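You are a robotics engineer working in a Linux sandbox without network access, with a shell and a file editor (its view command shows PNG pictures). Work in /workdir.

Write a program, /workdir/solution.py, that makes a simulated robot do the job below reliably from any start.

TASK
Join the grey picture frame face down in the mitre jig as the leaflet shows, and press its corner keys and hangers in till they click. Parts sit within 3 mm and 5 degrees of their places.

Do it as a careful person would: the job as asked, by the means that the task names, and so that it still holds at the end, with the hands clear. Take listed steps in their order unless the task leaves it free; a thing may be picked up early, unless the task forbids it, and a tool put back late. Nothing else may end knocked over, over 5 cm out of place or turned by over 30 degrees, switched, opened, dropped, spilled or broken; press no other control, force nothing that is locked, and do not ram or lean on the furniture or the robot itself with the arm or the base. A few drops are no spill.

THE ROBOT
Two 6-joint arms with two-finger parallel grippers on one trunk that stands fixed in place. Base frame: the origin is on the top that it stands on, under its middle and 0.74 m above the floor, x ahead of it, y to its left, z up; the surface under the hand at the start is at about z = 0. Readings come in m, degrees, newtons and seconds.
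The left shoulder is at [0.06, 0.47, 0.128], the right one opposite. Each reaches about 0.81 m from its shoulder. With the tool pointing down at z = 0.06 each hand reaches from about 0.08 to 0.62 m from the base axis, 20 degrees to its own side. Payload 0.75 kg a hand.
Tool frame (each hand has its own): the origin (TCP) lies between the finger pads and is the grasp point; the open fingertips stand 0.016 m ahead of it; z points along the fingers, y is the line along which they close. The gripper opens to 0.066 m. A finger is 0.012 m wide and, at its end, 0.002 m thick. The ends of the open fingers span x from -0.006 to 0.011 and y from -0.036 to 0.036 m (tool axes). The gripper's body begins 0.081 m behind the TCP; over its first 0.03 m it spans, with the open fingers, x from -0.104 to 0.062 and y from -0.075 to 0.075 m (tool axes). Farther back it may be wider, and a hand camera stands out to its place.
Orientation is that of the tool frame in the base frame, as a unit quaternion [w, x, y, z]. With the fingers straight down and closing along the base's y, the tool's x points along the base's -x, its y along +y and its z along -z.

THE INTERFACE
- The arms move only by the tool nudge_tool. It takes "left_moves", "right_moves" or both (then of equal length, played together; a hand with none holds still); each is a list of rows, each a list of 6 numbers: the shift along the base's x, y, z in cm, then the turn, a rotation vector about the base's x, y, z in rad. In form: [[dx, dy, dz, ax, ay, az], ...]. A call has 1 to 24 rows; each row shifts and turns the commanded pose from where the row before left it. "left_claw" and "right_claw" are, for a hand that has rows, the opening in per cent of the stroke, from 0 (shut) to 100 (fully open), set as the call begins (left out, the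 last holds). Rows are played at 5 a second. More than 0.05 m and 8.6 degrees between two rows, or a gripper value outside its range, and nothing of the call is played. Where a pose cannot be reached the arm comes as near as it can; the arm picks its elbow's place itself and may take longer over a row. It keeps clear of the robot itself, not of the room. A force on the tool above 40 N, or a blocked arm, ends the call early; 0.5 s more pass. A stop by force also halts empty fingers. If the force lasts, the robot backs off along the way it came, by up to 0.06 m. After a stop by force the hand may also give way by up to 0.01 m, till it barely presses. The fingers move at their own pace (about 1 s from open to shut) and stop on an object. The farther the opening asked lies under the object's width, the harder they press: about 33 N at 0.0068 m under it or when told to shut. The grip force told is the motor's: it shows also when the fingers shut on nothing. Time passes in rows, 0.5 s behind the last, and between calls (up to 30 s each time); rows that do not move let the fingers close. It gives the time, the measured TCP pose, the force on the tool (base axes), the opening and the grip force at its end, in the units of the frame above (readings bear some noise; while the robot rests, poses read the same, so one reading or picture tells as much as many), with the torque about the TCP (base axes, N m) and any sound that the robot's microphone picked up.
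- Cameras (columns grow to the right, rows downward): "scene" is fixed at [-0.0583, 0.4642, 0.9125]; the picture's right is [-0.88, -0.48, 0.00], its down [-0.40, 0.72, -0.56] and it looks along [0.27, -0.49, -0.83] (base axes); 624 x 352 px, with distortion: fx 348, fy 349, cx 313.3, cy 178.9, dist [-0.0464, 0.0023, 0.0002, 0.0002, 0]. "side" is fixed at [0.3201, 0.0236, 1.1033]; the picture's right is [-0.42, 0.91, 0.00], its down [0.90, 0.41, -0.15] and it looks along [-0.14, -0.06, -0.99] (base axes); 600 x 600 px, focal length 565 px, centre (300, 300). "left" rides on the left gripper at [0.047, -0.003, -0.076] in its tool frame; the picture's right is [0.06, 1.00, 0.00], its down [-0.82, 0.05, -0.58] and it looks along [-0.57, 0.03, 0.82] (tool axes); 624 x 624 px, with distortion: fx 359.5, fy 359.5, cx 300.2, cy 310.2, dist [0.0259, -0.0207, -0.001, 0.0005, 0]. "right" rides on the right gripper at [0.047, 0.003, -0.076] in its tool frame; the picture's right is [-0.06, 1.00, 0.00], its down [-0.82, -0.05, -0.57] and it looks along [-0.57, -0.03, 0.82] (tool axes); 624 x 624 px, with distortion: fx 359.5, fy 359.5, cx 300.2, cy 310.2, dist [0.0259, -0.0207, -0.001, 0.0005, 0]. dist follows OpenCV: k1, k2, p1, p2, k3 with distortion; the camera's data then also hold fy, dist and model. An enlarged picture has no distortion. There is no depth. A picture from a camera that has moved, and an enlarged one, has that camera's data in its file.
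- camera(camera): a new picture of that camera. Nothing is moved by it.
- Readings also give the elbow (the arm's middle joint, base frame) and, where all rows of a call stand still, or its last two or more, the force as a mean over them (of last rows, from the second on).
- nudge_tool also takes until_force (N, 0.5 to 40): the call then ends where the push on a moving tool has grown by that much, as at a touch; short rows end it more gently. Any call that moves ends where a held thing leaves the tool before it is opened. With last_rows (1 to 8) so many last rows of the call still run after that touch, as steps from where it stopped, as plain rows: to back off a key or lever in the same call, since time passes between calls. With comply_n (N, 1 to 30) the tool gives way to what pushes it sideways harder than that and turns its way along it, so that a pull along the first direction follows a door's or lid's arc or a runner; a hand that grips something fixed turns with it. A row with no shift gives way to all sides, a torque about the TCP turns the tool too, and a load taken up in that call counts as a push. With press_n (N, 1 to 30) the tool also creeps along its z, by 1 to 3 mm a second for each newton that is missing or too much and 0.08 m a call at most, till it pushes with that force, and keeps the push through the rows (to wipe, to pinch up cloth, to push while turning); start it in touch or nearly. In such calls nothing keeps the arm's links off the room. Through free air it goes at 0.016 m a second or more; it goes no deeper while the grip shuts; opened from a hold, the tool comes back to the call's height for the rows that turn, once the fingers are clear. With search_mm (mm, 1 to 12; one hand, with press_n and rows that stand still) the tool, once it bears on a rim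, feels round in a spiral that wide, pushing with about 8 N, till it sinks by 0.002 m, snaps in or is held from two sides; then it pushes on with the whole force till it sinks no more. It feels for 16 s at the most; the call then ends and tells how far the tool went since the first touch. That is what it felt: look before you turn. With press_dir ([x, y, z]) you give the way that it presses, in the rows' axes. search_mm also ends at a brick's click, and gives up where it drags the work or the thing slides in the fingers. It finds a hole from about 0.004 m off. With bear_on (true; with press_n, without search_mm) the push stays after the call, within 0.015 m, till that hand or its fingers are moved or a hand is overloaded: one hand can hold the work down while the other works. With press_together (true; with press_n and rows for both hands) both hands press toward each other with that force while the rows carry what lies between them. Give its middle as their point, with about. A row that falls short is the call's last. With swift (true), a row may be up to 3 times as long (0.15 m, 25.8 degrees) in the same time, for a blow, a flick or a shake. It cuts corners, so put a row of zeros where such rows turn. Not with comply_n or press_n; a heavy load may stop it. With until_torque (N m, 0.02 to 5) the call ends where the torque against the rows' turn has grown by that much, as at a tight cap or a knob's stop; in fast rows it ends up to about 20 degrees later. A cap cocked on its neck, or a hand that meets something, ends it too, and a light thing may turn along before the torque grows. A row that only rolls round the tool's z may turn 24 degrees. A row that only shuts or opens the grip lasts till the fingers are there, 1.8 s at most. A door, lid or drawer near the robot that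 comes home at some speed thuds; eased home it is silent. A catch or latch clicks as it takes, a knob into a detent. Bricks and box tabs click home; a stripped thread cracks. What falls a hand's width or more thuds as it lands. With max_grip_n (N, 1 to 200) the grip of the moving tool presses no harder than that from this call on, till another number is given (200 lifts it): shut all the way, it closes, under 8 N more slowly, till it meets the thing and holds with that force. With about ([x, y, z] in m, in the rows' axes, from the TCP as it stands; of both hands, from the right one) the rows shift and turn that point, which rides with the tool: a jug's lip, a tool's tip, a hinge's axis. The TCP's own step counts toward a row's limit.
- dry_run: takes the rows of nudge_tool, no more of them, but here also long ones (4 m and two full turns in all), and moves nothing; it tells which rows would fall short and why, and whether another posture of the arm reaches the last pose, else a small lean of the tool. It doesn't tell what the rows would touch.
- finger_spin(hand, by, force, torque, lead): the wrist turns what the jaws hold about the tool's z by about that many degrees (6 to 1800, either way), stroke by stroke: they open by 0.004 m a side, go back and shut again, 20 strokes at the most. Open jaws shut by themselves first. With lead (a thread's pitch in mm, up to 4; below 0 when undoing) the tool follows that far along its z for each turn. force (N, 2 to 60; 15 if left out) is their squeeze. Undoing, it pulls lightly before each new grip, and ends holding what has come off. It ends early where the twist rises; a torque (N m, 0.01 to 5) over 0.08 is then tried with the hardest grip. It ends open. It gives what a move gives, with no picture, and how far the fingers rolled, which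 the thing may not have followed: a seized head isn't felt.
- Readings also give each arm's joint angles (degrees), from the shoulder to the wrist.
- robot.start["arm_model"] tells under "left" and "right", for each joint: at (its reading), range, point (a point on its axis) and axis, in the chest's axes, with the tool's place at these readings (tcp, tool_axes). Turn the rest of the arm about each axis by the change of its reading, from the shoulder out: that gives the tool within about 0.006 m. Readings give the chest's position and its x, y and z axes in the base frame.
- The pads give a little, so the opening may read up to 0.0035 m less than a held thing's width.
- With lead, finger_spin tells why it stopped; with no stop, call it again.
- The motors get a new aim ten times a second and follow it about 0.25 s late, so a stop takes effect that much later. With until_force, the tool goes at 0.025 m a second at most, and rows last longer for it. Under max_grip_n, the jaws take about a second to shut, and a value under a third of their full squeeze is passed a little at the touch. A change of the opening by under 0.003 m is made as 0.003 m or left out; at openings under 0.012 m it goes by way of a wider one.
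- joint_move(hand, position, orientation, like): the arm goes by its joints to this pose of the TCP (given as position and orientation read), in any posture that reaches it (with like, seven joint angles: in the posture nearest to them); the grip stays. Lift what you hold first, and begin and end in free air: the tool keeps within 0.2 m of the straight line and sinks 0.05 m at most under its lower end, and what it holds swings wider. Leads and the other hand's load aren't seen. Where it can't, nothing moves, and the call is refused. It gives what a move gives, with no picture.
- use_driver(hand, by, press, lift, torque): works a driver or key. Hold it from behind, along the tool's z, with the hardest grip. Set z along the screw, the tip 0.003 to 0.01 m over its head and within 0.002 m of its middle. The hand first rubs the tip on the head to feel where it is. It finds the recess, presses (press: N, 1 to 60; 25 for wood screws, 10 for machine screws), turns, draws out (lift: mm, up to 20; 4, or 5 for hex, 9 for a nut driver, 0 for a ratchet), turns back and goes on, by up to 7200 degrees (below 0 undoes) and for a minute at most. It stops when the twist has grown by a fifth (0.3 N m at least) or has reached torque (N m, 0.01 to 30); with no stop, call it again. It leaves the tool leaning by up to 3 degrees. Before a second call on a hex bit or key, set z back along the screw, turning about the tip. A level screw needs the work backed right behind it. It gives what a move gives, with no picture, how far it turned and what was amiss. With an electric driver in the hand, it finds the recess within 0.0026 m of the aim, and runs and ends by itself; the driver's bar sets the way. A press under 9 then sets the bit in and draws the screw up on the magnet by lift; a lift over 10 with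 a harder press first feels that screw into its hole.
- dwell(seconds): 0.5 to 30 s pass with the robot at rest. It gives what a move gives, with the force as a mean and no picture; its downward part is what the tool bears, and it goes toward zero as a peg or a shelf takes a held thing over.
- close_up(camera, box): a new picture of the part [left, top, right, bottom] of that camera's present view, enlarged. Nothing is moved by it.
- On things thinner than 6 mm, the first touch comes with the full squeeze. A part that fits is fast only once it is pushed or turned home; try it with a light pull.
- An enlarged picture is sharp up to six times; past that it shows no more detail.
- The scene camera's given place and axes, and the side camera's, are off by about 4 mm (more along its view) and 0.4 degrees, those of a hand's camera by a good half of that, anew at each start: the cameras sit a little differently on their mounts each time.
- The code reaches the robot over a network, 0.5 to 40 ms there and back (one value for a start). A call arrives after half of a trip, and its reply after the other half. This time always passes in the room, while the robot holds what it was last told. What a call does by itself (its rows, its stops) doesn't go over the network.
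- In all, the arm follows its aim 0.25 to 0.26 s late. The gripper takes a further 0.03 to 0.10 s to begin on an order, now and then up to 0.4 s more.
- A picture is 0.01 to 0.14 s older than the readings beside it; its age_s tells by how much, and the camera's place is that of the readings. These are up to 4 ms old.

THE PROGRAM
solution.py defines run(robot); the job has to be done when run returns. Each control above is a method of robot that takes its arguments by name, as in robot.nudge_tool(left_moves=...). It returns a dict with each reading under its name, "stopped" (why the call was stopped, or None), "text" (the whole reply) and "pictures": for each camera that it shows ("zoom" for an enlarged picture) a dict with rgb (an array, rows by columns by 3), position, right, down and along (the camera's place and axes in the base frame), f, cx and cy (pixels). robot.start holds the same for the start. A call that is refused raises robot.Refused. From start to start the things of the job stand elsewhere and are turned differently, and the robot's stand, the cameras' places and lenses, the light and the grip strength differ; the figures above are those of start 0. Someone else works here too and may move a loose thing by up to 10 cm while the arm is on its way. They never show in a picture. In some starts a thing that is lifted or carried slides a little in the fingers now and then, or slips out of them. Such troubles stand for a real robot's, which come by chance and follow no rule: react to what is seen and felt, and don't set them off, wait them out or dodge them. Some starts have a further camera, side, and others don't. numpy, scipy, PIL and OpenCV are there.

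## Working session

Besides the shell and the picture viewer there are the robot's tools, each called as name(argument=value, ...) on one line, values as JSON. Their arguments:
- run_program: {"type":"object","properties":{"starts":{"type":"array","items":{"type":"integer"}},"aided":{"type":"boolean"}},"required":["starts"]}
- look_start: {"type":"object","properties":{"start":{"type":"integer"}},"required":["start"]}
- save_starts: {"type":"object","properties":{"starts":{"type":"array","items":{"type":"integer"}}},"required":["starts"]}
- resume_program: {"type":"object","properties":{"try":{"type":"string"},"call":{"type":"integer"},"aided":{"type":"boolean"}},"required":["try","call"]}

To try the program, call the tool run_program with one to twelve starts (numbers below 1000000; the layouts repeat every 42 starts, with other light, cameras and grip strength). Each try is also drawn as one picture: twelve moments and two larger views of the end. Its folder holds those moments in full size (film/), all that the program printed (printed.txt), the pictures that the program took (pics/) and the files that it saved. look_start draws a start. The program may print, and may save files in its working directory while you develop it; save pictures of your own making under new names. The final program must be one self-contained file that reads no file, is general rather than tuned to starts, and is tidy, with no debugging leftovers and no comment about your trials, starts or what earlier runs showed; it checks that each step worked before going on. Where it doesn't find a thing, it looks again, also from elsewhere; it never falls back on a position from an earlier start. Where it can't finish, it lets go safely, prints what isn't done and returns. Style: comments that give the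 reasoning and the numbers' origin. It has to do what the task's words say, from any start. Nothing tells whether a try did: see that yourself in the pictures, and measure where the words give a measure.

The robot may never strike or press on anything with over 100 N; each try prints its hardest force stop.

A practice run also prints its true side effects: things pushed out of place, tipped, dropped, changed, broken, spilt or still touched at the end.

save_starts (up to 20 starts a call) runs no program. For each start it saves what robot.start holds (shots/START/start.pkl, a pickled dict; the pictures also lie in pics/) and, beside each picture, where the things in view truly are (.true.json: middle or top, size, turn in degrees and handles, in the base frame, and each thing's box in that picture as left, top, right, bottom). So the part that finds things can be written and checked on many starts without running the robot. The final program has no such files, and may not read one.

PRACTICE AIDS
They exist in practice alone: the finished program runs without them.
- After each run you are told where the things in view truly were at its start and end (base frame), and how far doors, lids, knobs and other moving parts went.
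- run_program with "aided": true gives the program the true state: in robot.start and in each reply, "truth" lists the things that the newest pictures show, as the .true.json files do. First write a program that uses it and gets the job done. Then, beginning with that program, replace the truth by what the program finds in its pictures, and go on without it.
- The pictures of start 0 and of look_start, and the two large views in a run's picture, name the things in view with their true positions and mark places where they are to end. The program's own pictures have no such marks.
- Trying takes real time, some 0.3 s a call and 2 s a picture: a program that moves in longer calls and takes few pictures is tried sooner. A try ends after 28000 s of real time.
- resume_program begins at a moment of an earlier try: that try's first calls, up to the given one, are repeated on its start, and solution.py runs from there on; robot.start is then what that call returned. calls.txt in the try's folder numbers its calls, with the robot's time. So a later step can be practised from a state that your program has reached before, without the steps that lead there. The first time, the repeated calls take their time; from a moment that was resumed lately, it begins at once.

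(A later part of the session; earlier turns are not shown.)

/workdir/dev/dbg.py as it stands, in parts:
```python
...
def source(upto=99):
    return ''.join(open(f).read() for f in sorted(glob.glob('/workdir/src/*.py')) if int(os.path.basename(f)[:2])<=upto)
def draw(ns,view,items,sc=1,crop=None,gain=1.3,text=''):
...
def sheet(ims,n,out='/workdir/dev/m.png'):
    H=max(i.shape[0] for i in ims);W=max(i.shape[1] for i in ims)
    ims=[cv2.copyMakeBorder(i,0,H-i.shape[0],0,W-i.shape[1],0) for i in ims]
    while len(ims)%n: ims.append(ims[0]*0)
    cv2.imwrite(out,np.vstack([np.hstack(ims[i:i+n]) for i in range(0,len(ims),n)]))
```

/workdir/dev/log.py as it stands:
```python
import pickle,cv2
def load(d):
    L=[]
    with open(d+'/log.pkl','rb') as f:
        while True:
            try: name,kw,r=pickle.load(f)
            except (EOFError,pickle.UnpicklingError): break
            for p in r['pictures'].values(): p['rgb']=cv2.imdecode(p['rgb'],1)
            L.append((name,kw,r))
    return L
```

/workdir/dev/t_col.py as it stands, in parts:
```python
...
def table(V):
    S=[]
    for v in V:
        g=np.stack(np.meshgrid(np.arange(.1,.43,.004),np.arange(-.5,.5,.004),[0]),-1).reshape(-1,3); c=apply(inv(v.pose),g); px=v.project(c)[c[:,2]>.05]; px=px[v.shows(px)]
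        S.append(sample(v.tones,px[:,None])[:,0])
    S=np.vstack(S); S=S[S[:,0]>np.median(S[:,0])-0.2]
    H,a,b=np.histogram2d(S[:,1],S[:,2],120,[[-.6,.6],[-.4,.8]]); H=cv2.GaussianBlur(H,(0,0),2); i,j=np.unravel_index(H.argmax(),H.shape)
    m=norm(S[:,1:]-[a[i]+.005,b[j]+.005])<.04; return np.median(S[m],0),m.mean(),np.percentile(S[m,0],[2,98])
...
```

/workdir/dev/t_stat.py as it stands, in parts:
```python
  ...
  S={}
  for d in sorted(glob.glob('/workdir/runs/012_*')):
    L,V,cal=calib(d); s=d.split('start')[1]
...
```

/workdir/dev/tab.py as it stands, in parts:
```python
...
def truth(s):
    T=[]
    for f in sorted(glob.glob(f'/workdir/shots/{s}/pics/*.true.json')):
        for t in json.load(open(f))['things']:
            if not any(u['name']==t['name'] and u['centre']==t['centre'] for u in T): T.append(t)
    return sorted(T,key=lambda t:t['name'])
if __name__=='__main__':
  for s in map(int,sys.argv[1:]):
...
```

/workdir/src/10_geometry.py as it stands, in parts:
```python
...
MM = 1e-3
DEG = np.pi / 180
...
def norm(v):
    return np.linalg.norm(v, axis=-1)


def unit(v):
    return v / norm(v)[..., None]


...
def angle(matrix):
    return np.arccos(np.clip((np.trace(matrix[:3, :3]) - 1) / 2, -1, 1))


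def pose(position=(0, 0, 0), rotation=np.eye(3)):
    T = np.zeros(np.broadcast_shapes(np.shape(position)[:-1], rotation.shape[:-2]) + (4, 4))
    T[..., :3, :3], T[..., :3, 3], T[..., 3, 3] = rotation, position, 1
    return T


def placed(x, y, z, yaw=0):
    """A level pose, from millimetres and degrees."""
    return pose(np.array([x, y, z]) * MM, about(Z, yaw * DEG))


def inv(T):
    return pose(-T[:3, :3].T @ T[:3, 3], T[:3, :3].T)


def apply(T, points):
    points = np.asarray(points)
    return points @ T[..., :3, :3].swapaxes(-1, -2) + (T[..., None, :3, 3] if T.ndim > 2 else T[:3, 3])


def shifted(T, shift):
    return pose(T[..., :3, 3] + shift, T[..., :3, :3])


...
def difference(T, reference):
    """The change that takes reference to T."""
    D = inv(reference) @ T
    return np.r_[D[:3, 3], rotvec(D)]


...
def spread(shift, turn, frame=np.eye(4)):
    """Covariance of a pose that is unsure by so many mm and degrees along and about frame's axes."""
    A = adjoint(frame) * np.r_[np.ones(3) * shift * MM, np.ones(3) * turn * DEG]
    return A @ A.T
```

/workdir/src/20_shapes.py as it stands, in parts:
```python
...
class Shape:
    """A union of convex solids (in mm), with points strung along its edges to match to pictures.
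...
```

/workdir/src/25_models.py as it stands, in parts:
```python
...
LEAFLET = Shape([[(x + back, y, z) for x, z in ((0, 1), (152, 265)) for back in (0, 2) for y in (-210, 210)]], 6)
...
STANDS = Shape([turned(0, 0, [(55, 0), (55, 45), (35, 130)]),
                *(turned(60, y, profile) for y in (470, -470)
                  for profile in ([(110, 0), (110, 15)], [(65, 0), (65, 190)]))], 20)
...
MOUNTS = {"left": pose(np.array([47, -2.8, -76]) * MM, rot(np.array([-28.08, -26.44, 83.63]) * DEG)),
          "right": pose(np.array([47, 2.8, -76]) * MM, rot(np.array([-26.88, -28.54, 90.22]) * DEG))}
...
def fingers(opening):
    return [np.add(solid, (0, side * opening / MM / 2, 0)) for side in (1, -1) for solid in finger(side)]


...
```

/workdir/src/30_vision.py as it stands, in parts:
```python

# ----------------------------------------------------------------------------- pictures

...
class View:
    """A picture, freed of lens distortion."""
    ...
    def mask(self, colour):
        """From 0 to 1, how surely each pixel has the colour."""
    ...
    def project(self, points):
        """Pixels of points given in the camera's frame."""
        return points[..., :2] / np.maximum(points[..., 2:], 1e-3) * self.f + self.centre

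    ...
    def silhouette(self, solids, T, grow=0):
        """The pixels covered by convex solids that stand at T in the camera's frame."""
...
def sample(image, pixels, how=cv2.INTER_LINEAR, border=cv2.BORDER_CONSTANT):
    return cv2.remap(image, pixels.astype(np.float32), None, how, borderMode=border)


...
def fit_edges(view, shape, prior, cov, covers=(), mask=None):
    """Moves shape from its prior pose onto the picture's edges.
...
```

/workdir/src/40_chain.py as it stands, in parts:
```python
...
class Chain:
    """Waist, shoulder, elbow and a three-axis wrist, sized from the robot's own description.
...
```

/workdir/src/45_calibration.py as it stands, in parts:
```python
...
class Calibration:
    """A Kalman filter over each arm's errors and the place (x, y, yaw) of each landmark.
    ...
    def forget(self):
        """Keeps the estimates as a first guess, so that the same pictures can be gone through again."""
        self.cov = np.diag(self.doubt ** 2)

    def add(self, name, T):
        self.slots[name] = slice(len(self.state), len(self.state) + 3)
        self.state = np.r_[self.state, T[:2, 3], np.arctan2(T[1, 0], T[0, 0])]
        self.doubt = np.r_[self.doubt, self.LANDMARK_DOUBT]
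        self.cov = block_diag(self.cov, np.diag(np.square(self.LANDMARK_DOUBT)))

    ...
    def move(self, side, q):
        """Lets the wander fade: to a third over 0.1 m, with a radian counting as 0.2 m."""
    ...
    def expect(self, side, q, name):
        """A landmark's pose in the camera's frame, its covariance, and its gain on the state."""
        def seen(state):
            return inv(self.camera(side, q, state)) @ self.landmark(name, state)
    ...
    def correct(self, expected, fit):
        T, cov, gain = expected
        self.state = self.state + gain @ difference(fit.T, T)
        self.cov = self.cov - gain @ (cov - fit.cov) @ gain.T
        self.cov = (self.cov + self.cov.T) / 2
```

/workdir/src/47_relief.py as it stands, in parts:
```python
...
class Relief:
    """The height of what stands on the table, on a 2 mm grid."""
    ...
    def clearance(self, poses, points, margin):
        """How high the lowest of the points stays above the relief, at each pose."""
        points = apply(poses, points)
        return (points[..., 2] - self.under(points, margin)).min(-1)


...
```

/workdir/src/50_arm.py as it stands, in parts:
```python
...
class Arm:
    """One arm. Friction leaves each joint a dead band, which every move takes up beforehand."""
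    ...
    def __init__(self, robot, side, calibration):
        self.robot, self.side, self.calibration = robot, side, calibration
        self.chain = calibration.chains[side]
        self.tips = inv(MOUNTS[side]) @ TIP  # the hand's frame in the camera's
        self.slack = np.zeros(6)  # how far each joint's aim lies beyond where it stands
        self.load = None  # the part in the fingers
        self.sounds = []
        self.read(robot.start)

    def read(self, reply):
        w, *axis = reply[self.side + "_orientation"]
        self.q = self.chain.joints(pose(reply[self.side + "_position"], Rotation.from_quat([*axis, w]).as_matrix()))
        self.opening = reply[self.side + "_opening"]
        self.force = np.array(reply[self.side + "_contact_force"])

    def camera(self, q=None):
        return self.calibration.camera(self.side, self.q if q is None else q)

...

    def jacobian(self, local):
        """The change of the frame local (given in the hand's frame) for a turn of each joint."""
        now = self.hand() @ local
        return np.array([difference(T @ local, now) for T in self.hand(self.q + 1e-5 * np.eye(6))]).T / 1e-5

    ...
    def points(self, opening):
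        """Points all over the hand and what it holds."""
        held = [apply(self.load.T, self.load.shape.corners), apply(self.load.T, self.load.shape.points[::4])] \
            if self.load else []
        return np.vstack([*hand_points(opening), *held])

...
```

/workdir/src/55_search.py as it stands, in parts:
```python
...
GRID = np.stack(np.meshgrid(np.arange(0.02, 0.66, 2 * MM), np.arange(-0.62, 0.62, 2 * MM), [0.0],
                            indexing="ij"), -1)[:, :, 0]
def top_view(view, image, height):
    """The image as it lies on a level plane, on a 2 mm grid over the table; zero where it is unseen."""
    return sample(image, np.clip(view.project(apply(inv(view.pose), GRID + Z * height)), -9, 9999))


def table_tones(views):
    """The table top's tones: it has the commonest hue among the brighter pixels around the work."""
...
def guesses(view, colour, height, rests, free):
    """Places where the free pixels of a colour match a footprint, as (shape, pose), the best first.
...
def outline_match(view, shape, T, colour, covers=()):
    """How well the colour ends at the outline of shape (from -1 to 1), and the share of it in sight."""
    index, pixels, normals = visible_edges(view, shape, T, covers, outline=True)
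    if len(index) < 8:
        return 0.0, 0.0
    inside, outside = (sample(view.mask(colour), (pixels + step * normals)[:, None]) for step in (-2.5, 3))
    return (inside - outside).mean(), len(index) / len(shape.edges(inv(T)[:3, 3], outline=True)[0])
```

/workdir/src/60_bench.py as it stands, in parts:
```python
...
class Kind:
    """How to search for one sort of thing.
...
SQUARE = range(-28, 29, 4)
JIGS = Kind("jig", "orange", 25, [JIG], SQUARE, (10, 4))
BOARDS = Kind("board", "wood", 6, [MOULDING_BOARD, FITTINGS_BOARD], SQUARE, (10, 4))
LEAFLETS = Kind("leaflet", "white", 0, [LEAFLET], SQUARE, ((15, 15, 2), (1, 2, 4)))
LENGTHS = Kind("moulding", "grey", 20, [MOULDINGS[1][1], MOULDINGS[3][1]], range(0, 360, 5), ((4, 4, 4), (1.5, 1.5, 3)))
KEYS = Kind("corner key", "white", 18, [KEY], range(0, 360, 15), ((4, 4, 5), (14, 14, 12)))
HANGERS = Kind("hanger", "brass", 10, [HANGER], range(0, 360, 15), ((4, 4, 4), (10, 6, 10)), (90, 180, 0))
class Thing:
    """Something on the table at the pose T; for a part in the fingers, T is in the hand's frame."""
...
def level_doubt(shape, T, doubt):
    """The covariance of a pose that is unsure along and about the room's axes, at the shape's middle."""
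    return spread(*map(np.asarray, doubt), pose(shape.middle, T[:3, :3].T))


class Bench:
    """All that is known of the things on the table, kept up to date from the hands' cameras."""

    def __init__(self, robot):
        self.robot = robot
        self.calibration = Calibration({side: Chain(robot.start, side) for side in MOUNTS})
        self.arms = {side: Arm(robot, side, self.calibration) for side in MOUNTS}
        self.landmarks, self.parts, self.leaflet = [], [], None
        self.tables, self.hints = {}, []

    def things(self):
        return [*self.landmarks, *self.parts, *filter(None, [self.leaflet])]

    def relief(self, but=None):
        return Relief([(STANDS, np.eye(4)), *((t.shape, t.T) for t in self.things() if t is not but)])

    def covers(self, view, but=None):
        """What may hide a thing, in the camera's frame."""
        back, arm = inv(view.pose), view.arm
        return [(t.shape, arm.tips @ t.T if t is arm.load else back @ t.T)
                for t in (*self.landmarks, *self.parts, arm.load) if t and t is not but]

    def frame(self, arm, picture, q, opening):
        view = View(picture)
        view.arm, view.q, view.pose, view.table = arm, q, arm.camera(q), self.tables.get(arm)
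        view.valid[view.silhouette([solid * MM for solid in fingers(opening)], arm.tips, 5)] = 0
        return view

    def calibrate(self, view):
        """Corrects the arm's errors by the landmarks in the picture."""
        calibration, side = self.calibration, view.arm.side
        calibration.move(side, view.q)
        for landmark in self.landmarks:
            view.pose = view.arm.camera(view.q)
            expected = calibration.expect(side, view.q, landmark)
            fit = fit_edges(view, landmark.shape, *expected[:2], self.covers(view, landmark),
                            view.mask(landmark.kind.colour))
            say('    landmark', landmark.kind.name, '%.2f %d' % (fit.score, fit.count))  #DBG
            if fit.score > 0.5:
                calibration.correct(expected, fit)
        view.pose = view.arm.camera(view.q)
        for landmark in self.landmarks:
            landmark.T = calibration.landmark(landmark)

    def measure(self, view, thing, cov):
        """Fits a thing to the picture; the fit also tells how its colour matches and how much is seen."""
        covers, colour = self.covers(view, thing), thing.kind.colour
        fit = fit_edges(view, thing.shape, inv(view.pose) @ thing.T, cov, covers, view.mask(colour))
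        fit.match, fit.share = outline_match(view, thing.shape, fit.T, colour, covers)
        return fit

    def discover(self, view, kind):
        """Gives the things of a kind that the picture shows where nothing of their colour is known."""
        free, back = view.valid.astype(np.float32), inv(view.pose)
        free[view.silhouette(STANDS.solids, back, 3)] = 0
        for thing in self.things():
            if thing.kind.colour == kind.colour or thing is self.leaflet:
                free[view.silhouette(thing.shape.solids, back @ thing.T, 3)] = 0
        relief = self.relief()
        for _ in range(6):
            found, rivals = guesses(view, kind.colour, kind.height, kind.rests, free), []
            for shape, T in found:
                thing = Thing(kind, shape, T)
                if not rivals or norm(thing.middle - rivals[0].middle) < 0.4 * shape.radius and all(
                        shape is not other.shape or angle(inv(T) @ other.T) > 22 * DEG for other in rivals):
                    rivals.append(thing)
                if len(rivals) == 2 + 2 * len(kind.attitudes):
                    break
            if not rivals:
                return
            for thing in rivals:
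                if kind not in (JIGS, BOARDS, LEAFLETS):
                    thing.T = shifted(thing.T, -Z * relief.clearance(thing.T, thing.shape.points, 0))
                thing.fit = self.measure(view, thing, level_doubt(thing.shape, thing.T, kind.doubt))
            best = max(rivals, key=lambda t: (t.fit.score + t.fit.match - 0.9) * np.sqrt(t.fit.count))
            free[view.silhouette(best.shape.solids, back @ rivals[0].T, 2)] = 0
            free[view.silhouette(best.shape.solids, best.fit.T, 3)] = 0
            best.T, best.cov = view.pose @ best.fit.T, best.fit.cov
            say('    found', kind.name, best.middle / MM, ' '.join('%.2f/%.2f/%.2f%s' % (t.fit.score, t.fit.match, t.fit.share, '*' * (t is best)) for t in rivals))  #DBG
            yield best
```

```bash
cd /workdir; python - <<'E'
import sys; sys.path.insert(0,'dev')
from tab import truth
import numpy as np
A=[]
for s in range(42):
    T={t['name']:t for t in truth(s)}
    try: A.append([T['joining leaflet']['yaw'],T['joining leaflet']['centre'][0],T['joining leaflet']['centre'][1]-T['mitre jig']['centre'][1],T['mitre jig']['yaw'],T['moulding board']['yaw'],T['fittings board']['yaw']])
    except KeyError as e: print(s,e)
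A=np.array(A); print(A.min(0),A.max(0))
E
python - <<'E'
p='/workdir/src/60_bench.py'; s=open(p).read()
s=s.replace('''LEAFLETS = Kind("leaflet", "white", 0, [LEAFLET], SQUARE, ((15, 15, 2), (1, 2, 4)))
''','')
a=s.index('class Bench:')
s=s[:a]+'''class Bench:
    """All that is known of the things on the table, kept up to date from the hands' cameras."""

    def __init__(self, robot):
        self.robot = robot
        self.calibration = Calibration({side: Chain(robot.start, side) for side in MOUNTS})
        self.arms = [Arm(robot, side, self.calibration) for side in MOUNTS]
        self.landmarks, self.parts = [], []
        self.hints = []  # parts that were glimpsed, but not well enough to be sure of them
        # Until the leaflet is found, all the room that it might take up is kept clear.
        self.fixed = [(STANDS, np.eye(4)), *((LEAFLET, placed(420, y, 0)) for y in (-200, 200))]

    def relief(self, but=None):
        return Relief([*self.fixed, *((t.shape, t.T) for t in self.landmarks + self.parts if t is not but)])

    def covers(self, view, but=None):
        """What may hide a thing, in the camera's frame."""
        back, arm = inv(view.pose), view.arm
        return [(t.shape, arm.tips @ t.T if t is arm.load else back @ t.T)
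                for t in (*self.landmarks, *self.parts, arm.load) if t and t is not but]

    def calibrate(self, view):
        """Corrects the arm's errors by the landmarks in the picture."""
        calibration, side = self.calibration, view.arm.side
        calibration.move(side, view.q)
        for landmark in self.landmarks:
            view.pose = view.arm.camera(view.q)
            expected = calibration.expect(side, view.q, landmark)
            fit = fit_edges(view, landmark.shape, *expected[:2], self.covers(view, landmark),
                            view.mask(landmark.kind.colour))
            say('    landmark', landmark.kind.name, '%.2f %d' % (fit.score, fit.count), difference(fit.T, expected[0]) / np.r_[[MM] * 3, [DEG] * 3])  #DBG
            if fit.score > 0.5:
                calibration.correct(expected, fit)
        view.pose = view.arm.camera(view.q)
        for landmark in self.landmarks:
            landmark.T = calibration.landmark(landmark)

    def measure(self, view, thing, cov):
        """Fits a thing to the picture; the fit also tells how its colour matches and how much is seen."""
        covers, colour = self.covers(view, thing), thing.kind.colour
        fit = fit_edges(view, thing.shape, inv(view.pose) @ thing.T, cov, covers, view.mask(colour))
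        fit.match, fit.share = outline_match(view, thing.shape, fit.T, colour, covers)
        return fit

    def discover(self, view, kind):
        """Gives the things of a kind that the picture may show where nothing of their colour is known."""
        free = view.valid.astype(np.float32)
        known = [(t.shape, t.T) for t in self.landmarks + self.parts if t.kind is kind]
        for shape, T in known + self.fixed * (kind.colour != "wood"):
            free[view.silhouette(shape.solids, inv(view.pose) @ T, 4)] = 0
        for _ in range(6):
            rivals = []
            for shape, T in guesses(view, kind.colour, kind.height, kind.rests, free):
                thing = Thing(kind, shape, T)
                if not rivals or norm(thing.middle - rivals[0].middle) < 0.4 * shape.radius and all(
                        shape is not other.shape or angle(inv(T) @ other.T) > 22 * DEG for other in rivals):
                    rivals.append(thing)
                if len(rivals) == 2 + 2 * len(kind.attitudes):
                    break
            if not rivals:
                return
            relief = self.relief()
            for thing in rivals:
                if kind not in (JIGS, BOARDS):
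                    thing.T = shifted(thing.T, -Z * relief.clearance(thing.T, thing.shape.points, 0))
                thing.fit = self.measure(view, thing, level_doubt(thing.shape, thing.T, kind.doubt))
            best = max(rivals, key=lambda t: (t.fit.score + t.fit.match - 0.9) * np.sqrt(t.fit.count))
            for shape, T in (best.shape, best.fit.T), (rivals[0].shape, inv(view.pose) @ rivals[0].T):
                free[view.silhouette(shape.solids, T, 3)] = 0
            best.T, best.cov = view.pose @ best.fit.T, best.fit.cov
            say('    found', kind.name, best.middle / MM, ' '.join('%.2f/%.2f/%.2f%s' % (t.fit.score, t.fit.match, t.fit.share, '*' * (t is best)) for t in rivals))  #DBG
            yield best

    def find_landmarks(self, view):
        for kind in JIGS, BOARDS:
            missing = [shape for shape in kind.shapes if all(shape is not t.shape for t in self.landmarks)]
            for thing in itertools.islice(self.discover(view, kind), len(missing)):
                if thing.shape in missing and thing.fit.score > 0.55 and min(thing.fit.match, thing.fit.share) > 0.5:
                    missing.remove(thing.shape)
                    self.calibration.add(thing, thing.T)
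                    thing.T = self.calibration.landmark(thing)
                    self.landmarks.append(thing)
                    self.calibrate(view)

    def find_leaflet(self, views):
        """It leans, so it has no footprint to match; its edges are tried at each place in all pictures."""
        places = GRID[175::2, 185:435:2].reshape(-1, 1, 3)
        edge = LEAFLET.points[::11]
        score = 0
        for view, step in itertools.product(views, (4 * MM, 12 * MM)):
            signed = (2 * view.mask("white") - 1) * view.valid
            inside, outside = (sample(signed, view.project(apply(inv(view.pose), places + edge + way)))
                               for way in np.multiply.outer((step, -step), unit(LEAFLET.middle - edge)))
            score += np.minimum(inside, -outside).clip(0).sum(1)
        say('    leaflet', places[score.argmax(), 0] / MM, score.max())  #DBG
        if score.max() > 30:
            self.fixed[1:] = [(LEAFLET, pose(places[score.argmax(), 0]))]

    def track(self, view):
        """Refits the known parts, forgets those that have gone, and looks for new ones."""
        for part in list(self.parts):
            covers = self.covers(view, part)
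            if outline_match(view, part.shape, inv(view.pose) @ part.T, part.kind.colour, covers)[1] > 0.3:
                fit = self.measure(view, part, part.cov + level_doubt(part.shape, part.T, (2, 2)))
                say('    track', part.kind.name, part.middle / MM, '%.2f/%.2f/%.2f' % (fit.score, fit.match, fit.share), difference(view.pose @ fit.T, part.T) / np.r_[[MM] * 3, [DEG] * 3])  #DBG
                if fit.score > 0.5 and fit.match > 0.35:
                    part.T, part.cov, part.view = view.pose @ fit.T, fit.cov, view
                elif fit.share > 0.5:
                    self.parts.remove(part)
        for kind in LENGTHS, KEYS, HANGERS:
            for part in self.discover(view, kind):
                if part.fit.score > 0.55 and part.fit.match > 0.45 and part.fit.share > 0.75:
                    part.view = view
                    self.parts.append(part)
                elif part.fit.match > 0.3:
                    self.hints.append(part)
'''
open(p,'w').write(s)
p='/workdir/src/30_vision.py'; s=open(p).read()
s=s.replace('''        return points[..., :2] / np.maximum(points[..., 2:], 1e-3) * self.f + self.centre''','''        return np.clip(points[..., :2] / np.maximum(points[..., 2:], 1e-3) * self.f + self.centre, -2e4, 2e4)''')
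open(p,'w').write(s)
p='/workdir/src/55_search.py'; s=open(p).read()
s=s.replace("np.clip(view.project(apply(inv(view.pose), GRID + Z * height)), -9, 9999))","view.project(apply(inv(view.pose), GRID + Z * height)))")
open(p,'w').write(s)
p='/workdir/src/50_arm.py'; s=open(p).read()
s=s.replace('''        self.sounds = []
''','''        self.table = None  # the table top's tones in this arm's camera
        self.sounds = []
''')
s=s.replace('''    def jacobian(self, local):''','''    def view(self, picture):
        """The picture as a view from where the arm now stands, with the fingers blanked out."""
        view = View(picture)
        view.arm, view.q, view.pose, view.table = self, self.q, self.camera(), self.table
        view.valid[view.silhouette([solid * MM for solid in fingers(self.opening)], self.tips, 5)] = 0
        return view

    def find_fingers(self, pictures):
        """Measures where the open fingers stand in front of the camera.

        Taking each pixel's brightest over several pictures leaves them dark on a light ground."""
        view = View(dict(pictures[0], rgb=np.max([picture["rgb"] for picture in pictures], axis=0)))
        wedges = Shape(fingers(self.opening)[::2], 1)
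        view.valid *= view.silhouette([wedges.points[wedges.points[:, 2] > -32 * MM]], self.tips, 15)
        dark = np.clip((self.table[0] - 0.5 - view.tones[..., 0]) * 2, 0, 1)
        fit = fit_edges(view, wedges, self.tips, spread(3, 0.3, inv(self.tips)), mask=cv2.GaussianBlur(dark, (0, 0), 1))
        say('    fingers', self.side, '%.2f' % fit.score, difference(fit.T, self.tips) / np.r_[[MM] * 3, [DEG] * 3])  #DBG
        self.tips = fit.T

    def jacobian(self, local):''')
open(p,'w').write(s)
E
cat > dev/t_disc.py <<'E'
from dbg import *
import log,sys,time
VERB=False
def say(*a):
    if VERB: print(*a)
exec(source(60)); np.set_printoptions(precision=1,suppress=True,linewidth=190,floatmode='fixed',sign=' ')
class R: pass
def load(d):
    L=log.load(d); r=R(); r.start=L[0][2]; B=Bench(r); V=[]
    for a in B.arms:
        S=[]
        for name,kw,x in L[1:]:
            if name!='camera': a.read(x)
            elif kw['camera']==a.side: S.append((x,a.q,a.opening))
        def mk(x,q,o): a.q,a.opening=q,o; v=a.view(x['pictures'][a.side]); v.truth=x['truth']; return v
        a.table=table_tones([mk(*s) for s in S[:4]]); a.find_fingers([s[0]['pictures'][a.side] for s in S[:4]])
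        V.append([mk(*s) for s in S])
    W=V[0][:4]+V[1][:4]
    for v in W: B.calibrate(v); B.find_landmarks(v)
    B.calibration.forget()
    for v in W: B.calibrate(v)
    B.find_leaflet(W)
    return L,V,B,W
def report(B,truth):
    out=[]; used=set()
    for t in truth:
        kind=KEYS if t['name']=='corner key' else HANGERS if 'hanger' in t['name'] else LENGTHS if t['name'].endswith('moulding') else None
        if not kind: continue
        P=[p for p in B.parts if p.kind is kind]; p=min(P,key=lambda p:norm(p.middle-t['centre']),default=None)
        if p is None or norm(p.middle-t['centre'])>.02: out.append('MISSING %s %s'%(t['name'],t['centre'])); continue
        used.add(p); e=(p.middle-t['centre'])/MM; tilt=np.degrees(np.arccos(p.T[2,2])); yaw=(np.degrees(np.arctan2(p.T[1,0],p.T[0,0]))-t['yaw']+180)%360-180
        if kind is HANGERS: yaw=(yaw+90)%180-90
        bad=norm(e)>5 or abs(tilt-t['tilt'])>7 or abs(yaw)>5 or kind is LENGTHS and ('long' in t['name'])!=(p.shape.radius>.1)
        if bad or VERB: out.append('%s %s e %s tilt %.0f/%.0f dyaw %.0f'%('BAD' if bad else '',t['name'],e,tilt,t['tilt'],yaw))
    out+=['EXTRA %s %s'%(p.kind.name,p.middle/MM) for p in B.parts if p not in used]
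    return out
def alltruth(V):
    T=[]
    for v in V:
        for t in v.truth:
            if not any(u['name']==t['name'] and norm(np.array(u['centre'])-t['centre'])<.005 for u in T): T.append(t)
    return T
if __name__=='__main__':
  VERB='-v' in sys.argv; sel=[a for a in sys.argv[1:] if a[0]!='-']
  for d in sorted(glob.glob('/workdir/runs/012_*')):
    if sel and d.split('start')[1] not in sel: continue
    t0=time.time(); L,V,B,W=load(d); T=alltruth(V[0]+V[1]); lf=[t for t in T if 'leaflet' in t['name']][0]; t1=time.time()
    ims=[]
    for v in W:
        say('view',v.arm.side); B.track(v); ims.append(draw(globals(),v,[(t.shape,inv(v.pose)@t.T) for t in B.parts],.6))
    print('==',d[14:],len(B.landmarks),'leaflet',(B.fixed[-1][1][:2,3]-lf['centre'][:2])/MM+[96.5,0],'t %.0f %.0f'%(t1-t0,time.time()-t1),'hints',len(B.hints))
    for l in report(B,T): print('   ',l)
    for v in V[0][4:]+V[1][4:]:
        say('close view',v.arm.side); B.calibrate(v); B.track(v); ims.append(draw(globals(),v,[(t.shape,inv(v.pose)@t.T) for t in B.parts],.6))
    for l in report(B,T): print('      after close:',l)
    sheet(ims,4)
E
cd dev; time python t_disc.py
```

```text
[-9.40e+01  5.39e-01 -8.60e-02 -9.00e+01 -1.05e+02 -9.60e+01] [-87.      0.587   0.107 -90.    -79.    -84.   ]
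== 012_start1 3 leaflet [-0.5  6.0] t 3 14 hints 17
    MISSING drilled long moulding [0.309, 0.427, 0.016]
    MISSING drilled short moulding [0.321, 0.307, 0.016]
    BAD corner key e [ 4.4  1.5 -2.0] tilt 15/19 dyaw 0
    MISSING bridge hanger [0.349, -0.21, 0.011]
    BAD bridge hanger e [ 5.4  2.6 -4.9] tilt 102/106 dyaw 1
      after close: MISSING drilled long moulding [0.309, 0.427, 0.016]
      after close: MISSING drilled short moulding [0.321, 0.307, 0.016]
      after close: BAD corner key e [ 5.2  0.1  0.1] tilt 17/19 dyaw 0
      after close: BAD corner key e [ 4.8 -3.1 -0.3] tilt 5/5 dyaw 2
      after close: BAD corner key e [ 6.1  1.4 -0.9] tilt 19/19 dyaw 0
      after close: MISSING bridge hanger [0.349, -0.21, 0.011]
      after close: BAD bridge hanger e [ 6.8  2.1 -2.7] tilt 101/106 dyaw 2
== 012_start12 3 leaflet [-5.5  2.0] t 4 16 hints 18
    MISSING plain long moulding [0.286, 0.259, 0.016]
    MISSING drilled long moulding [0.29, 0.319, 0.016]
    MISSING drilled short moulding [0.282, 0.199, 0.016]
    MISSING corner key [0.253, -0.452, 0.009]
    BAD bridge hanger e [-1.0  1.2 -6.9] tilt 172/180 dyaw -0
      after close: MISSING plain long moulding [0.286, 0.259, 0.016]
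      after close: MISSING drilled short moulding [0.282, 0.199, 0.016]
      after close: BAD corner key e [ -4.9 -12.5 -13.5] tilt 29/19 dyaw -3
      after close: BAD bridge hanger e [-1.2  0.7 -5.4] tilt 177/180 dyaw -3
== 012_start13 3 leaflet [ 3.5  6.0] t 3 15 hints 23
    MISSING plain long moulding [0.308, 0.293, 0.016]
    MISSING plain short moulding [0.377, 0.402, 0.016]
    MISSING drilled short moulding [0.3, 0.234, 0.016]
    BAD corner key e [ 2.0  0.8 -4.7] tilt 27/28 dyaw 2
    MISSING corner key [0.347, -0.418, 0.012]
    BAD corner key e [ 5.8  7.4 -5.0] tilt 7/0 dyaw 0
    BAD corner key e [ 3.1  4.2 -1.2] tilt 26/28 dyaw 1
    BAD bridge hanger e [ 4.4  3.2  0.9] tilt 84/90 dyaw 1
    BAD bridge hanger e [ 6.0  4.9 -6.3] tilt 169/180 dyaw 2
      after close: MISSING plain long moulding [0.308, 0.293, 0.016]
      after close: MISSING drilled short moulding [0.3, 0.234, 0.016]
      after close: BAD corner key e [ 5.9  4.0 -1.2] tilt 17/16 dyaw 0
      after close: BAD corner key e [ 4.1  4.2  0.2] tilt 1/0 dyaw 0
      after close: BAD corner key e [ 4.1  2.8 -0.9] tilt 27/28 dyaw 1
      after close: BAD bridge hanger e [ 4.5  2.7  0.3] tilt 87/90 dyaw 1
      after close: BAD bridge hanger e [ 6.5  5.3 -3.3] tilt 179/180 dyaw 0
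== 012_start16 3 leaflet [-0.5  6.0] t 4 15 hints 15
    BAD plain short moulding e [-4.4  3.1  0.3] tilt 1/0 dyaw -0
    BAD drilled long moulding e [ 4.7  4.6  0.6] tilt 3/0 dyaw -1
    MISSING drilled short moulding [0.318, 0.223, 0.016]
    BAD corner key e [ 0.7  2.4  4.0] tilt 8/19 dyaw 0
    BAD bridge hanger e [-3.0  6.2 -4.7] tilt 102/102 dyaw -1
    BAD bridge hanger e [ 1.7  3.3 -3.5] tilt 11/0 dyaw 1
      after close: MISSING plain long moulding [0.23, 0.276, 0.016]
      after close: BAD plain short moulding e [-4.5  3.9  0.3] tilt 1/0 dyaw -0
      after close: BAD drilled long moulding e [-3.7  5.0  1.0] tilt 8/0 dyaw -0
      after close: MISSING drilled short moulding [0.318, 0.223, 0.016]
      after close: BAD corner key e [-1.8  6.0 -1.4] tilt 2/7 dyaw -1
      after close: BAD bridge hanger e [-1.2  5.6 -4.6] tilt 99/102 dyaw 1
      after close: BAD bridge hanger e [ 3.0  3.2 -3.3] tilt 11/0 dyaw 1
== 012_start2 3 leaflet [-2.5  2.0] t 3 12 hints 13
    MISSING plain long moulding [0.32, 0.345, 0.016]
    MISSING plain short moulding [0.33, 0.5, 0.016]
    BAD drilled long moulding e [-5.4  0.2  0.2] tilt 1/0 dyaw 0
    MISSING corner key [0.308, -0.143, 0.017]
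    BAD bridge hanger e [-0.1  1.6 -8.3] tilt 77/81 dyaw 1
      after close: MISSING plain long moulding [0.32, 0.345, 0.016]
      after close: BAD plain short moulding e [-5.0  0.4 -0.1] tilt 4/6 dyaw -0
      after close: MISSING drilled long moulding [0.32, 0.405, 0.016]
      after close: MISSING corner key [0.308, -0.143, 0.017]
      after close: BAD corner key e [-2.3 -0.1  5.0] tilt 6/0 dyaw 6
== 012_start20 3 leaflet [ 4.5 -2.0] t 4 16 hints 21
    BAD plain short moulding e [ 6.5 -3.3 -2.6] tilt 0/0 dyaw -0
    MISSING drilled long moulding [0.28, 0.305, 0.016]
    MISSING drilled short moulding [0.284, 0.185, 0.016]
    MISSING corner key [0.238, -0.347, 0.017]
    BAD bridge hanger e [ 2.7  0.2 -6.3] tilt 79/80 dyaw -2
    MISSING bridge hanger [0.275, -0.463, 0.005]
      after close: MISSING drilled long moulding [0.28, 0.305, 0.016]
      after close: MISSING drilled short moulding [0.284, 0.185, 0.016]
      after close: BAD corner key e [ 6.0  0.9 -1.7] tilt 18/19 dyaw 0
      after close: EXTRA hanger [ 350.1 -404.7   -4.0]
== 012_start3 3 leaflet [ 3.5 -2.0] t 4 15 hints 19
    MISSING plain long moulding [0.411, 0.206, 0.016]
    BAD plain short moulding e [ 4.6 -2.4  0.5] tilt 0/0 dyaw 0
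    MISSING corner key [0.252, -0.448, 0.015]
    BAD corner key e [ 0.4  0.9 -5.5] tilt 18/19 dyaw -0
      after close: MISSING plain long moulding [0.411, 0.206, 0.016]
== 012_start35 3 leaflet [-4.5  4.0] t 4 13 hints 12
    BAD plain long moulding e [-6.6 -0.0  0.9] tilt 3/0 dyaw 1
    BAD plain short moulding e [-7.3 -0.8  0.5] tilt 1/0 dyaw 1
    BAD drilled long moulding e [-5.7 -0.5  1.0] tilt 2/0 dyaw -0
    BAD drilled short moulding e [-5.6  0.1 -0.3] tilt 2/0 dyaw 1
    BAD corner key e [-5.3  3.4 -2.2] tilt 17/16 dyaw -0
    MISSING corner key [0.187, -0.25, 0.012]
    BAD corner key e [-5.0  1.1  1.9] tilt 17/19 dyaw 1
    BAD corner key e [-5.2  1.5 -1.3] tilt 16/16 dyaw 1
    BAD bridge hanger e [-5.1  0.1 -7.8] tilt 172/180 dyaw 1
    BAD bridge hanger e [-2.5  2.6 -9.3] tilt 170/180 dyaw -2
      after close: BAD plain long moulding e [-6.9  1.4  0.4] tilt 2/0 dyaw 1
      after close: BAD plain short moulding e [-6.7  0.9  0.5] tilt 1/0 dyaw 0
      after close: BAD drilled long moulding e [-6.4  1.1  0.3] tilt 2/0 dyaw 1
      after close: BAD drilled short moulding e [-5.6  0.1 -0.3] tilt 2/0 dyaw 1
      after close: BAD corner key e [-6.5  2.5 -0.5] tilt 17/16 dyaw 0
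      after close: BAD corner key e [-5.4  2.2  1.4] tilt 16/16 dyaw 1
      after close: BAD corner key e [-6.4  2.2  0.7] tilt 19/19 dyaw 1
      after close: BAD corner key e [-5.2  1.5 -1.3] tilt 16/16 dyaw 1
      after close: BAD bridge hanger e [-5.5  2.5 -4.8] tilt 171/180 dyaw -0
      after close: BAD bridge hanger e [-5.2  2.6 -6.7] tilt 173/180 dyaw -0
== 012_start37 3 leaflet [ 2.5  8.0] t 4 18 hints 23
    MISSING plain long moulding [0.289, 0.259, 0.016]
    BAD plain short moulding e [-3.4  5.8 -1.1] tilt 0/0 dyaw 0
    MISSING drilled long moulding [0.302, 0.317, 0.016]
    BAD drilled short moulding e [-0.9  5.2  0.9] tilt 3/0 dyaw -0
    BAD corner key e [ 3.0  5.7  0.4] tilt 20/22 dyaw 1
    BAD corner key e [ 3.9  6.1  1.7] tilt 11/8 dyaw -0
    BAD corner key e [ 2.7  7.3 -1.3] tilt 26/28 dyaw 1
    BAD corner key e [ 3.4  7.1  0.4] tilt 13/19 dyaw 1
    BAD bridge hanger e [ 3.0  5.9 -0.8] tilt 90/90 dyaw 1
    BAD bridge hanger e [ 6.4  7.5 -2.9] tilt 13/0 dyaw 1
      after close: MISSING plain long moulding [0.289, 0.259, 0.016]
      after close: BAD plain short moulding e [-3.6  7.0 -0.8] tilt 1/0 dyaw 1
      after close: MISSING drilled long moulding [0.302, 0.317, 0.016]
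      after close: BAD drilled short moulding e [-0.9  5.2  0.9] tilt 3/0 dyaw -0
      after close: BAD corner key e [ 3.6  7.0 -0.2] tilt 21/22 dyaw 1
      after close: BAD corner key e [ 4.8  7.1  1.2] tilt 7/8 dyaw 0
      after close: BAD corner key e [ 3.4  8.3 -1.2] tilt 27/28 dyaw 1
      after close: BAD corner key e [ 4.5  8.0  0.1] tilt 19/19 dyaw 1
      after close: BAD bridge hanger e [ 3.8  6.9  0.5] tilt 88/90 dyaw 2
      after close: BAD bridge hanger e [ 8.0  7.8 -4.8] tilt 6/0 dyaw 1
== 012_start4 3 leaflet [ 8.5  2.0] t 4 17 hints 16
    MISSING plain long moulding [0.289, 0.227, 0.016]
    BAD plain short moulding e [ 6.2 -0.5 -1.2] tilt 0/0 dyaw 0
    MISSING drilled long moulding [0.289, 0.287, 0.016]
    BAD drilled short moulding e [ 8.3  0.1 -0.5] tilt 2/0 dyaw -0
    BAD corner key e [ 4.6  1.4 -1.7] tilt 18/19 dyaw -0
    BAD corner key e [ 5.8 -0.2 -2.9] tilt 32/32 dyaw 1
    MISSING corner key [0.331, -0.245, 0.017]
    BAD bridge hanger e [ 4.8 -0.9 -7.7] tilt 64/67 dyaw -1
    BAD bridge hanger e [ 5.1  0.0 -3.4] tilt 88/70 dyaw 1
      after close: MISSING plain long moulding [0.289, 0.227, 0.016]
      after close: BAD plain short moulding e [ 7.2  0.8  0.2] tilt 1/0 dyaw -0
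      after close: MISSING drilled long moulding [0.289, 0.287, 0.016]
      after close: BAD drilled short moulding e [ 8.3  0.1 -0.5] tilt 2/0 dyaw -0
      after close: BAD corner key e [ 5.3  1.6 -0.4] tilt 18/19 dyaw 0
      after close: BAD corner key e [ 5.3  0.4 -1.3] tilt 33/32 dyaw -0
      after close: BAD corner key e [ 4.5  2.3 -2.1] tilt 0/0 dyaw -0
== 012_start5 3 leaflet [-4.5  0.0] t 4 15 hints 25
    BAD plain long moulding e [-5.9  2.7 -1.4] tilt 1/0 dyaw -0
    MISSING plain short moulding [0.322, 0.33, 0.016]
    BAD drilled long moulding e [-5.3  2.7  0.1] tilt 3/0 dyaw 0
    MISSING drilled short moulding [0.289, 0.133, 0.016]
    BAD corner key e [-3.2  0.6 -5.1] tilt 27/28 dyaw 0
    MISSING corner key [0.212, -0.413, 0.017]
    BAD bridge hanger e [-3.2  3.9 -5.2] tilt 90/90 dyaw 1
    MISSING bridge hanger [0.248, -0.351, 0.011]
      after close: BAD plain long moulding e [-6.1  7.2 10.2] tilt 3/0 dyaw 1
      after close: BAD plain short moulding e [-6.0  1.8  0.4] tilt 1/0 dyaw 0
      after close: BAD drilled long moulding e [-6.7  1.9  0.2] tilt 2/0 dyaw 1
      after close: MISSING drilled short moulding [0.289, 0.133, 0.016]
      after close: BAD corner key e [-5.1  1.4 -1.6] tilt 7/7 dyaw -0
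      after close: BAD corner key e [-4.8  1.9 -1.8] tilt 2/0 dyaw 0
      after close: BAD corner key e [-4.4  2.3 -0.5] tilt 7/7 dyaw -0
      after close: BAD bridge hanger e [-5.1  1.2  0.1] tilt 88/90 dyaw 1
== 012_start7 3 leaflet [-2.5  8.0] t 4 17 hints 20
    BAD plain long moulding e [-1.7 -2.0  5.1] tilt 1/0 dyaw -0
    MISSING plain short moulding [0.283, 0.324, 0.016]
    MISSING drilled long moulding [0.315, 0.237, 0.016]
    MISSING drilled short moulding [0.315, 0.117, 0.016]
    MISSING corner key [0.182, -0.271, 0.009]
    BAD corner key e [ 3.1  2.0 -6.9] tilt 25/19 dyaw 0
    BAD corner key e [ 0.1  4.3 -4.0] tilt 2/0 dyaw -1
    MISSING corner key [0.43, -0.311, 0.009]
    BAD bridge hanger e [ 1.7  4.6 -5.0] tilt 9/0 dyaw 0
    BAD bridge hanger e [ 1.5  3.9 -6.1] tilt 84/87 dyaw 0
      after close: BAD plain long moulding e [-1.7 -2.0  5.1] tilt 1/0 dyaw -0
      after close: MISSING drilled long moulding [0.315, 0.237, 0.016]
      after close: MISSING drilled short moulding [0.315, 0.117, 0.016]
      after close: BAD corner key e [ 1.1  2.0 -2.4] tilt 8/20 dyaw 2
      after close: BAD corner key e [ 2.3  3.8 -2.6] tilt 19/19 dyaw 1
      after close: BAD corner key e [ 2.0  3.8  8.4] tilt 3/0 dyaw -0
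      after close: BAD bridge hanger e [-1.4  5.4 -4.8] tilt 5/0 dyaw 0
      after close: BAD bridge hanger e [ 1.6  4.7 -3.0] tilt 87/87 dyaw 1
real	4m55.564s
user	4m55.936s
sys	0m1.852s
```

```bash
cd /workdir/dev; python - <<'E'
s=open('t_disc.py').read()
s=s.replace("    out=[]; used=set()\n","    out=[]; used=set(); off=np.r_[B.landmarks[0].T[:2,3]-[t for t in truth if t['name']=='mitre jig'][0]['centre'][:2],0]\n").replace("e=(p.middle-t['centre'])/MM","e=(p.middle-t['centre']-off)/MM")
open('t_disc.py','w').write(s)
E
python t_disc.py 12 -v | grep -v landmark | cut -c1-150 | head -70
```

```text
    fingers left 0.92 [ 0.9  0.5 -2.2 -0.2  0.2 -0.0]
    fingers right 0.92 [-0.7  1.4  0.4  0.2 -0.0 -0.1]
    found jig [285.3 -32.6  19.3] 0.74/0.90/0.78*
    found board [ 305.0 -310.7    6.7] 0.13/-0.00/0.16 0.87/0.98/0.24 0.20/-0.00/0.19 0.87/0.98/0.24*
    found board [ 284.9  292.4    1.6] 0.90/0.97/0.78* 0.24/0.62/0.70 0.90/0.97/0.78
    found board [ 306.2 -308.2    6.3] 0.74/0.94/0.81 0.74/0.94/0.81* 0.75/0.89/0.81 0.74/0.94/0.81
    leaflet [ 466.0 -102.0    0.0] 59.28833
view left
    found moulding [280.9 214.4 -16.3] 0.00/0.00/0.00* 0.00/0.00/0.00 0.00/0.00/0.00 0.00/0.00/0.00
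view left
    found moulding [ 281.6  259.9   15.4] 0.83/0.58/0.52* 0.44/0.40/0.83 0.71/0.50/0.53 0.46/0.44/0.96
    found moulding [ 277.0  200.1   13.4] 0.87/0.62/0.56* 0.29/0.24/0.52 0.58/0.40/0.56 0.51/0.08/1.00
    found moulding [270.4 333.7 -10.1] 0.47/0.29/0.50 0.00/0.00/0.00* 0.00/0.00/0.00 0.00/0.00/0.00
    found moulding [ 284.9  387.0    5.4] 0.82/0.48/0.17* 0.23/0.27/0.22 0.32/0.06/0.32 0.34/0.57/0.13
    found corner key [ 603.6  596.9    8.5] 0.39/0.53/1.00* 0.41/0.31/1.00 0.41/0.49/1.00 0.41/0.45/1.00
    found corner key [304.3 285.5 -12.4] 0.00/0.00/0.00* 0.00/0.00/0.00 0.41/-0.02/0.30 0.55/0.08/0.53
    found corner key [ 589.2  562.5   25.0] 0.34/0.25/1.00 0.41/0.44/1.00* 0.42/0.31/1.00 0.25/0.23/1.00
    found corner key [ 579.6  538.7   31.4] 0.40/0.25/1.00 0.36/0.15/1.00 0.18/0.20/1.00 0.44/0.35/1.00*
    found corner key [ 585.5  547.0   18.5] 0.07/-0.05/1.00 0.17/0.05/1.00 0.23/0.16/1.00* 0.16/-0.19/1.00
    found corner key [ 562.9  507.2    5.2] 0.04/0.00/1.00* 0.03/0.00/1.00 0.05/0.00/1.00 0.03/0.00/1.00
view left
    found moulding [ 284.3  258.5   16.4] 0.93/0.72/1.00* 0.38/0.34/1.00 0.81/0.59/1.00 0.42/0.47/0.59
    found moulding [ 288.7  318.4   16.0] 0.91/0.63/0.56* 0.66/0.56/0.65 0.81/0.58/0.55 0.55/0.68/0.61
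    found moulding [ 279.8  198.3   16.1] 0.87/0.65/0.73* 0.46/0.55/1.00 0.58/0.48/0.65 0.38/0.51/1.00
    found moulding [302.9 394.4 -14.9] 0.00/0.00/0.00* 0.00/0.00/0.00 0.46/0.10/0.77 0.00/0.00/0.00
    found corner key [ 522.2  592.7   12.4] 0.41/0.46/1.00 0.32/0.41/1.00 0.43/0.45/1.00* 0.25/0.25/1.00
    found corner key [ 613.6  590.3    8.0] 0.17/0.23/0.89 0.14/0.23/0.90 0.20/0.13/1.00* 0.13/0.16/0.98
    found corner key [ 538.5  601.1    3.9] 0.42/0.39/1.00* 0.19/0.02/1.00 0.27/0.23/1.00 0.22/0.22/1.00
    found corner key [ 567.2  567.3   22.1] 0.18/0.10/1.00*
view left
    track moulding [ 284.3  258.5   16.4] 0.81/0.27/0.67 [-0.6  2.0  1.9  4.1  0.4 -0.2]
    found moulding [ 288.4  319.2   14.8] 0.87/0.73/0.61* 0.34/0.21/0.53 0.78/0.67/0.64 0.46/0.56/0.54
    found moulding [ 283.6  262.1   21.0] 0.80/0.26/0.66* 0.75/0.31/0.74 0.61/0.40/0.66 0.49/0.41/0.81
    found moulding [ 293.0  378.9   15.3] 0.94/0.74/1.00* 0.35/0.49/1.00 0.70/0.56/0.91 0.41/0.27/1.00
    found corner key [ 530.6  575.8   10.8] 0.39/0.44/1.00* 0.40/0.43/1.00
    found corner key [ 553.6  598.0   13.0] 0.16/0.11/1.00 0.22/0.20/1.00 0.31/0.32/1.00* 0.24/0.11/1.00
    found corner key [ 344.8  594.4    3.6] 0.59/0.20/1.00 0.40/0.26/1.00 0.52/0.30/1.00* 0.51/0.30/1.00
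    found corner key [ 420.9  579.0   20.4] 0.50/0.25/1.00 0.68/0.24/1.00*
    found corner key [ 343.3  582.4   16.5] 0.47/0.28/1.00 0.29/0.12/1.00 0.44/-0.10/1.00 0.60/0.33/1.00*
    found corner key [ 341.2  564.7   44.3] 0.50/0.12/1.00 0.58/0.19/1.00* 0.36/0.01/1.00 0.47/0.23/1.00
view right
    found moulding [255.4 295.8  -2.6] 0.00/0.00/0.00* 0.00/0.00/0.00 0.00/0.00/0.00 0.36/0.33/0.69
    found moulding [283.5 238.6 -21.6] 0.00/0.00/0.00* 0.00/0.00/0.00 0.43/0.33/0.75 0.37/0.36/0.53
view right
    found moulding [ 516.4 -552.0   17.5] 0.27/0.08/1.00 0.31/0.12/1.00 0.35/0.12/1.00 0.40/0.14/1.00*
    found moulding [ 552.5 -549.2   13.3] 0.16/0.07/1.00 0.13/0.07/0.88 0.17/0.07/1.00 0.16/0.10/1.00*
    found moulding [ 612.6 -557.1   11.9] 0.17/0.06/1.00 0.17/0.12/0.62 0.17/0.13/0.81 0.23/0.12/1.00*
    found moulding [ 625.0 -577.4    8.1] 0.21/0.25/0.85 0.21/0.20/0.75 0.20/0.34/0.71* 0.22/0.13/0.82
    found moulding [ 569.2 -499.0   15.6] 0.15/0.05/1.00 0.21/0.06/1.00 0.21/0.11/1.00 0.19/0.12/1.00*
    found corner key [ 382.6 -244.3   17.2] 0.96/0.94/1.00* 0.47/-0.18/0.88 0.00/0.00/0.00 0.22/-0.07/1.00
    found corner key [ 235.4 -306.9   -3.0] 0.00/0.00/0.00* 0.00/0.00/0.00 0.00/0.00/0.00 0.00/0.00/0.00
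    found corner key [ 341.1 -350.9   21.8] 0.43/0.48/0.33 0.71/0.70/0.17*
    found corner key [ 481.7 -622.9   10.8] 0.39/0.37/0.86* 0.19/0.10/1.00
    found hanger [ 404.3 -363.5   11.6] 0.73/0.84/0.90* 0.65/0.64/0.71 0.73/0.52/0.61 0.65/0.64/0.71 0.73/0.52/0.61 0.41/0.24/0.85 0.64/0.50/0.64 0.36
    found hanger [ 436.1 -313.1    2.3] 0.65/0.81/1.00 0.77/0.86/1.00 0.65/0.81/1.00* 0.77/0.86/1.00 0.69/0.56/1.00 0.60/0.25/0.87 0.24/0.15/1.00 0.69
view right
    track corner key [ 382.6 -244.3   17.2] 0.85/0.81/0.94 [-0.0 -0.4 -2.5  0.3 -5.3 -1.1]
    track hanger [ 404.3 -363.5   11.6] 0.72/0.70/0.62 [ 1.6 -5.0 -3.5  4.9 -1.1  3.3]
    track hanger [ 436.1 -313.1    2.3] 0.67/0.82/1.00 [-1.8 -2.9 -0.6 -2.2  0.1  2.3]
    found moulding [ 511.9 -584.1   21.3] 0.15/0.13/0.80 0.28/0.20/0.85 0.43/0.16/0.83* 0.18/0.12/0.82
    found moulding [ 573.1 -490.0   18.5] 0.47/0.10/0.78 0.41/0.09/0.63 0.51/0.13/0.87* 0.43/0.12/0.79
    found moulding [ 601.2 -552.6   11.6] 0.18/0.10/1.00* 0.12/0.05/1.00 0.15/0.06/0.56 0.17/0.12/0.98
    found corner key [ 340.2 -321.6   13.8] 0.82/0.90/0.83* 0.82/0.89/0.84 0.86/0.80/0.99 0.27/0.31/1.00
    found corner key [ 248.3 -292.6   14.5] 0.91/0.87/1.00* 0.91/0.85/1.00 0.00/0.00/0.00 0.00/0.00/0.00
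view right
    track corner key [ 383.3 -243.8   16.6] 0.88/0.77/0.82 [ 1.1 -1.0 -3.2 -0.7 -6.5  0.5]
    track hanger [ 407.7 -365.3    6.6] 0.79/0.83/0.69 [-0.5  3.1  1.2 -2.2 -0.3 -1.0]
    track hanger [ 439.3 -311.9    3.2] 0.70/0.82/1.00 [-1.8  1.8  1.0  4.2 -2.4 -0.2]
    track corner key [ 340.2 -321.6   13.8] 0.95/0.96/0.91 [-0.8  0.9  4.0  4.7  6.0  0.5]
    track corner key [ 248.3 -292.6   14.5] 0.92/0.71/1.00 [ 1.3  0.1 -0.5  0.1 -4.9  1.2]
```

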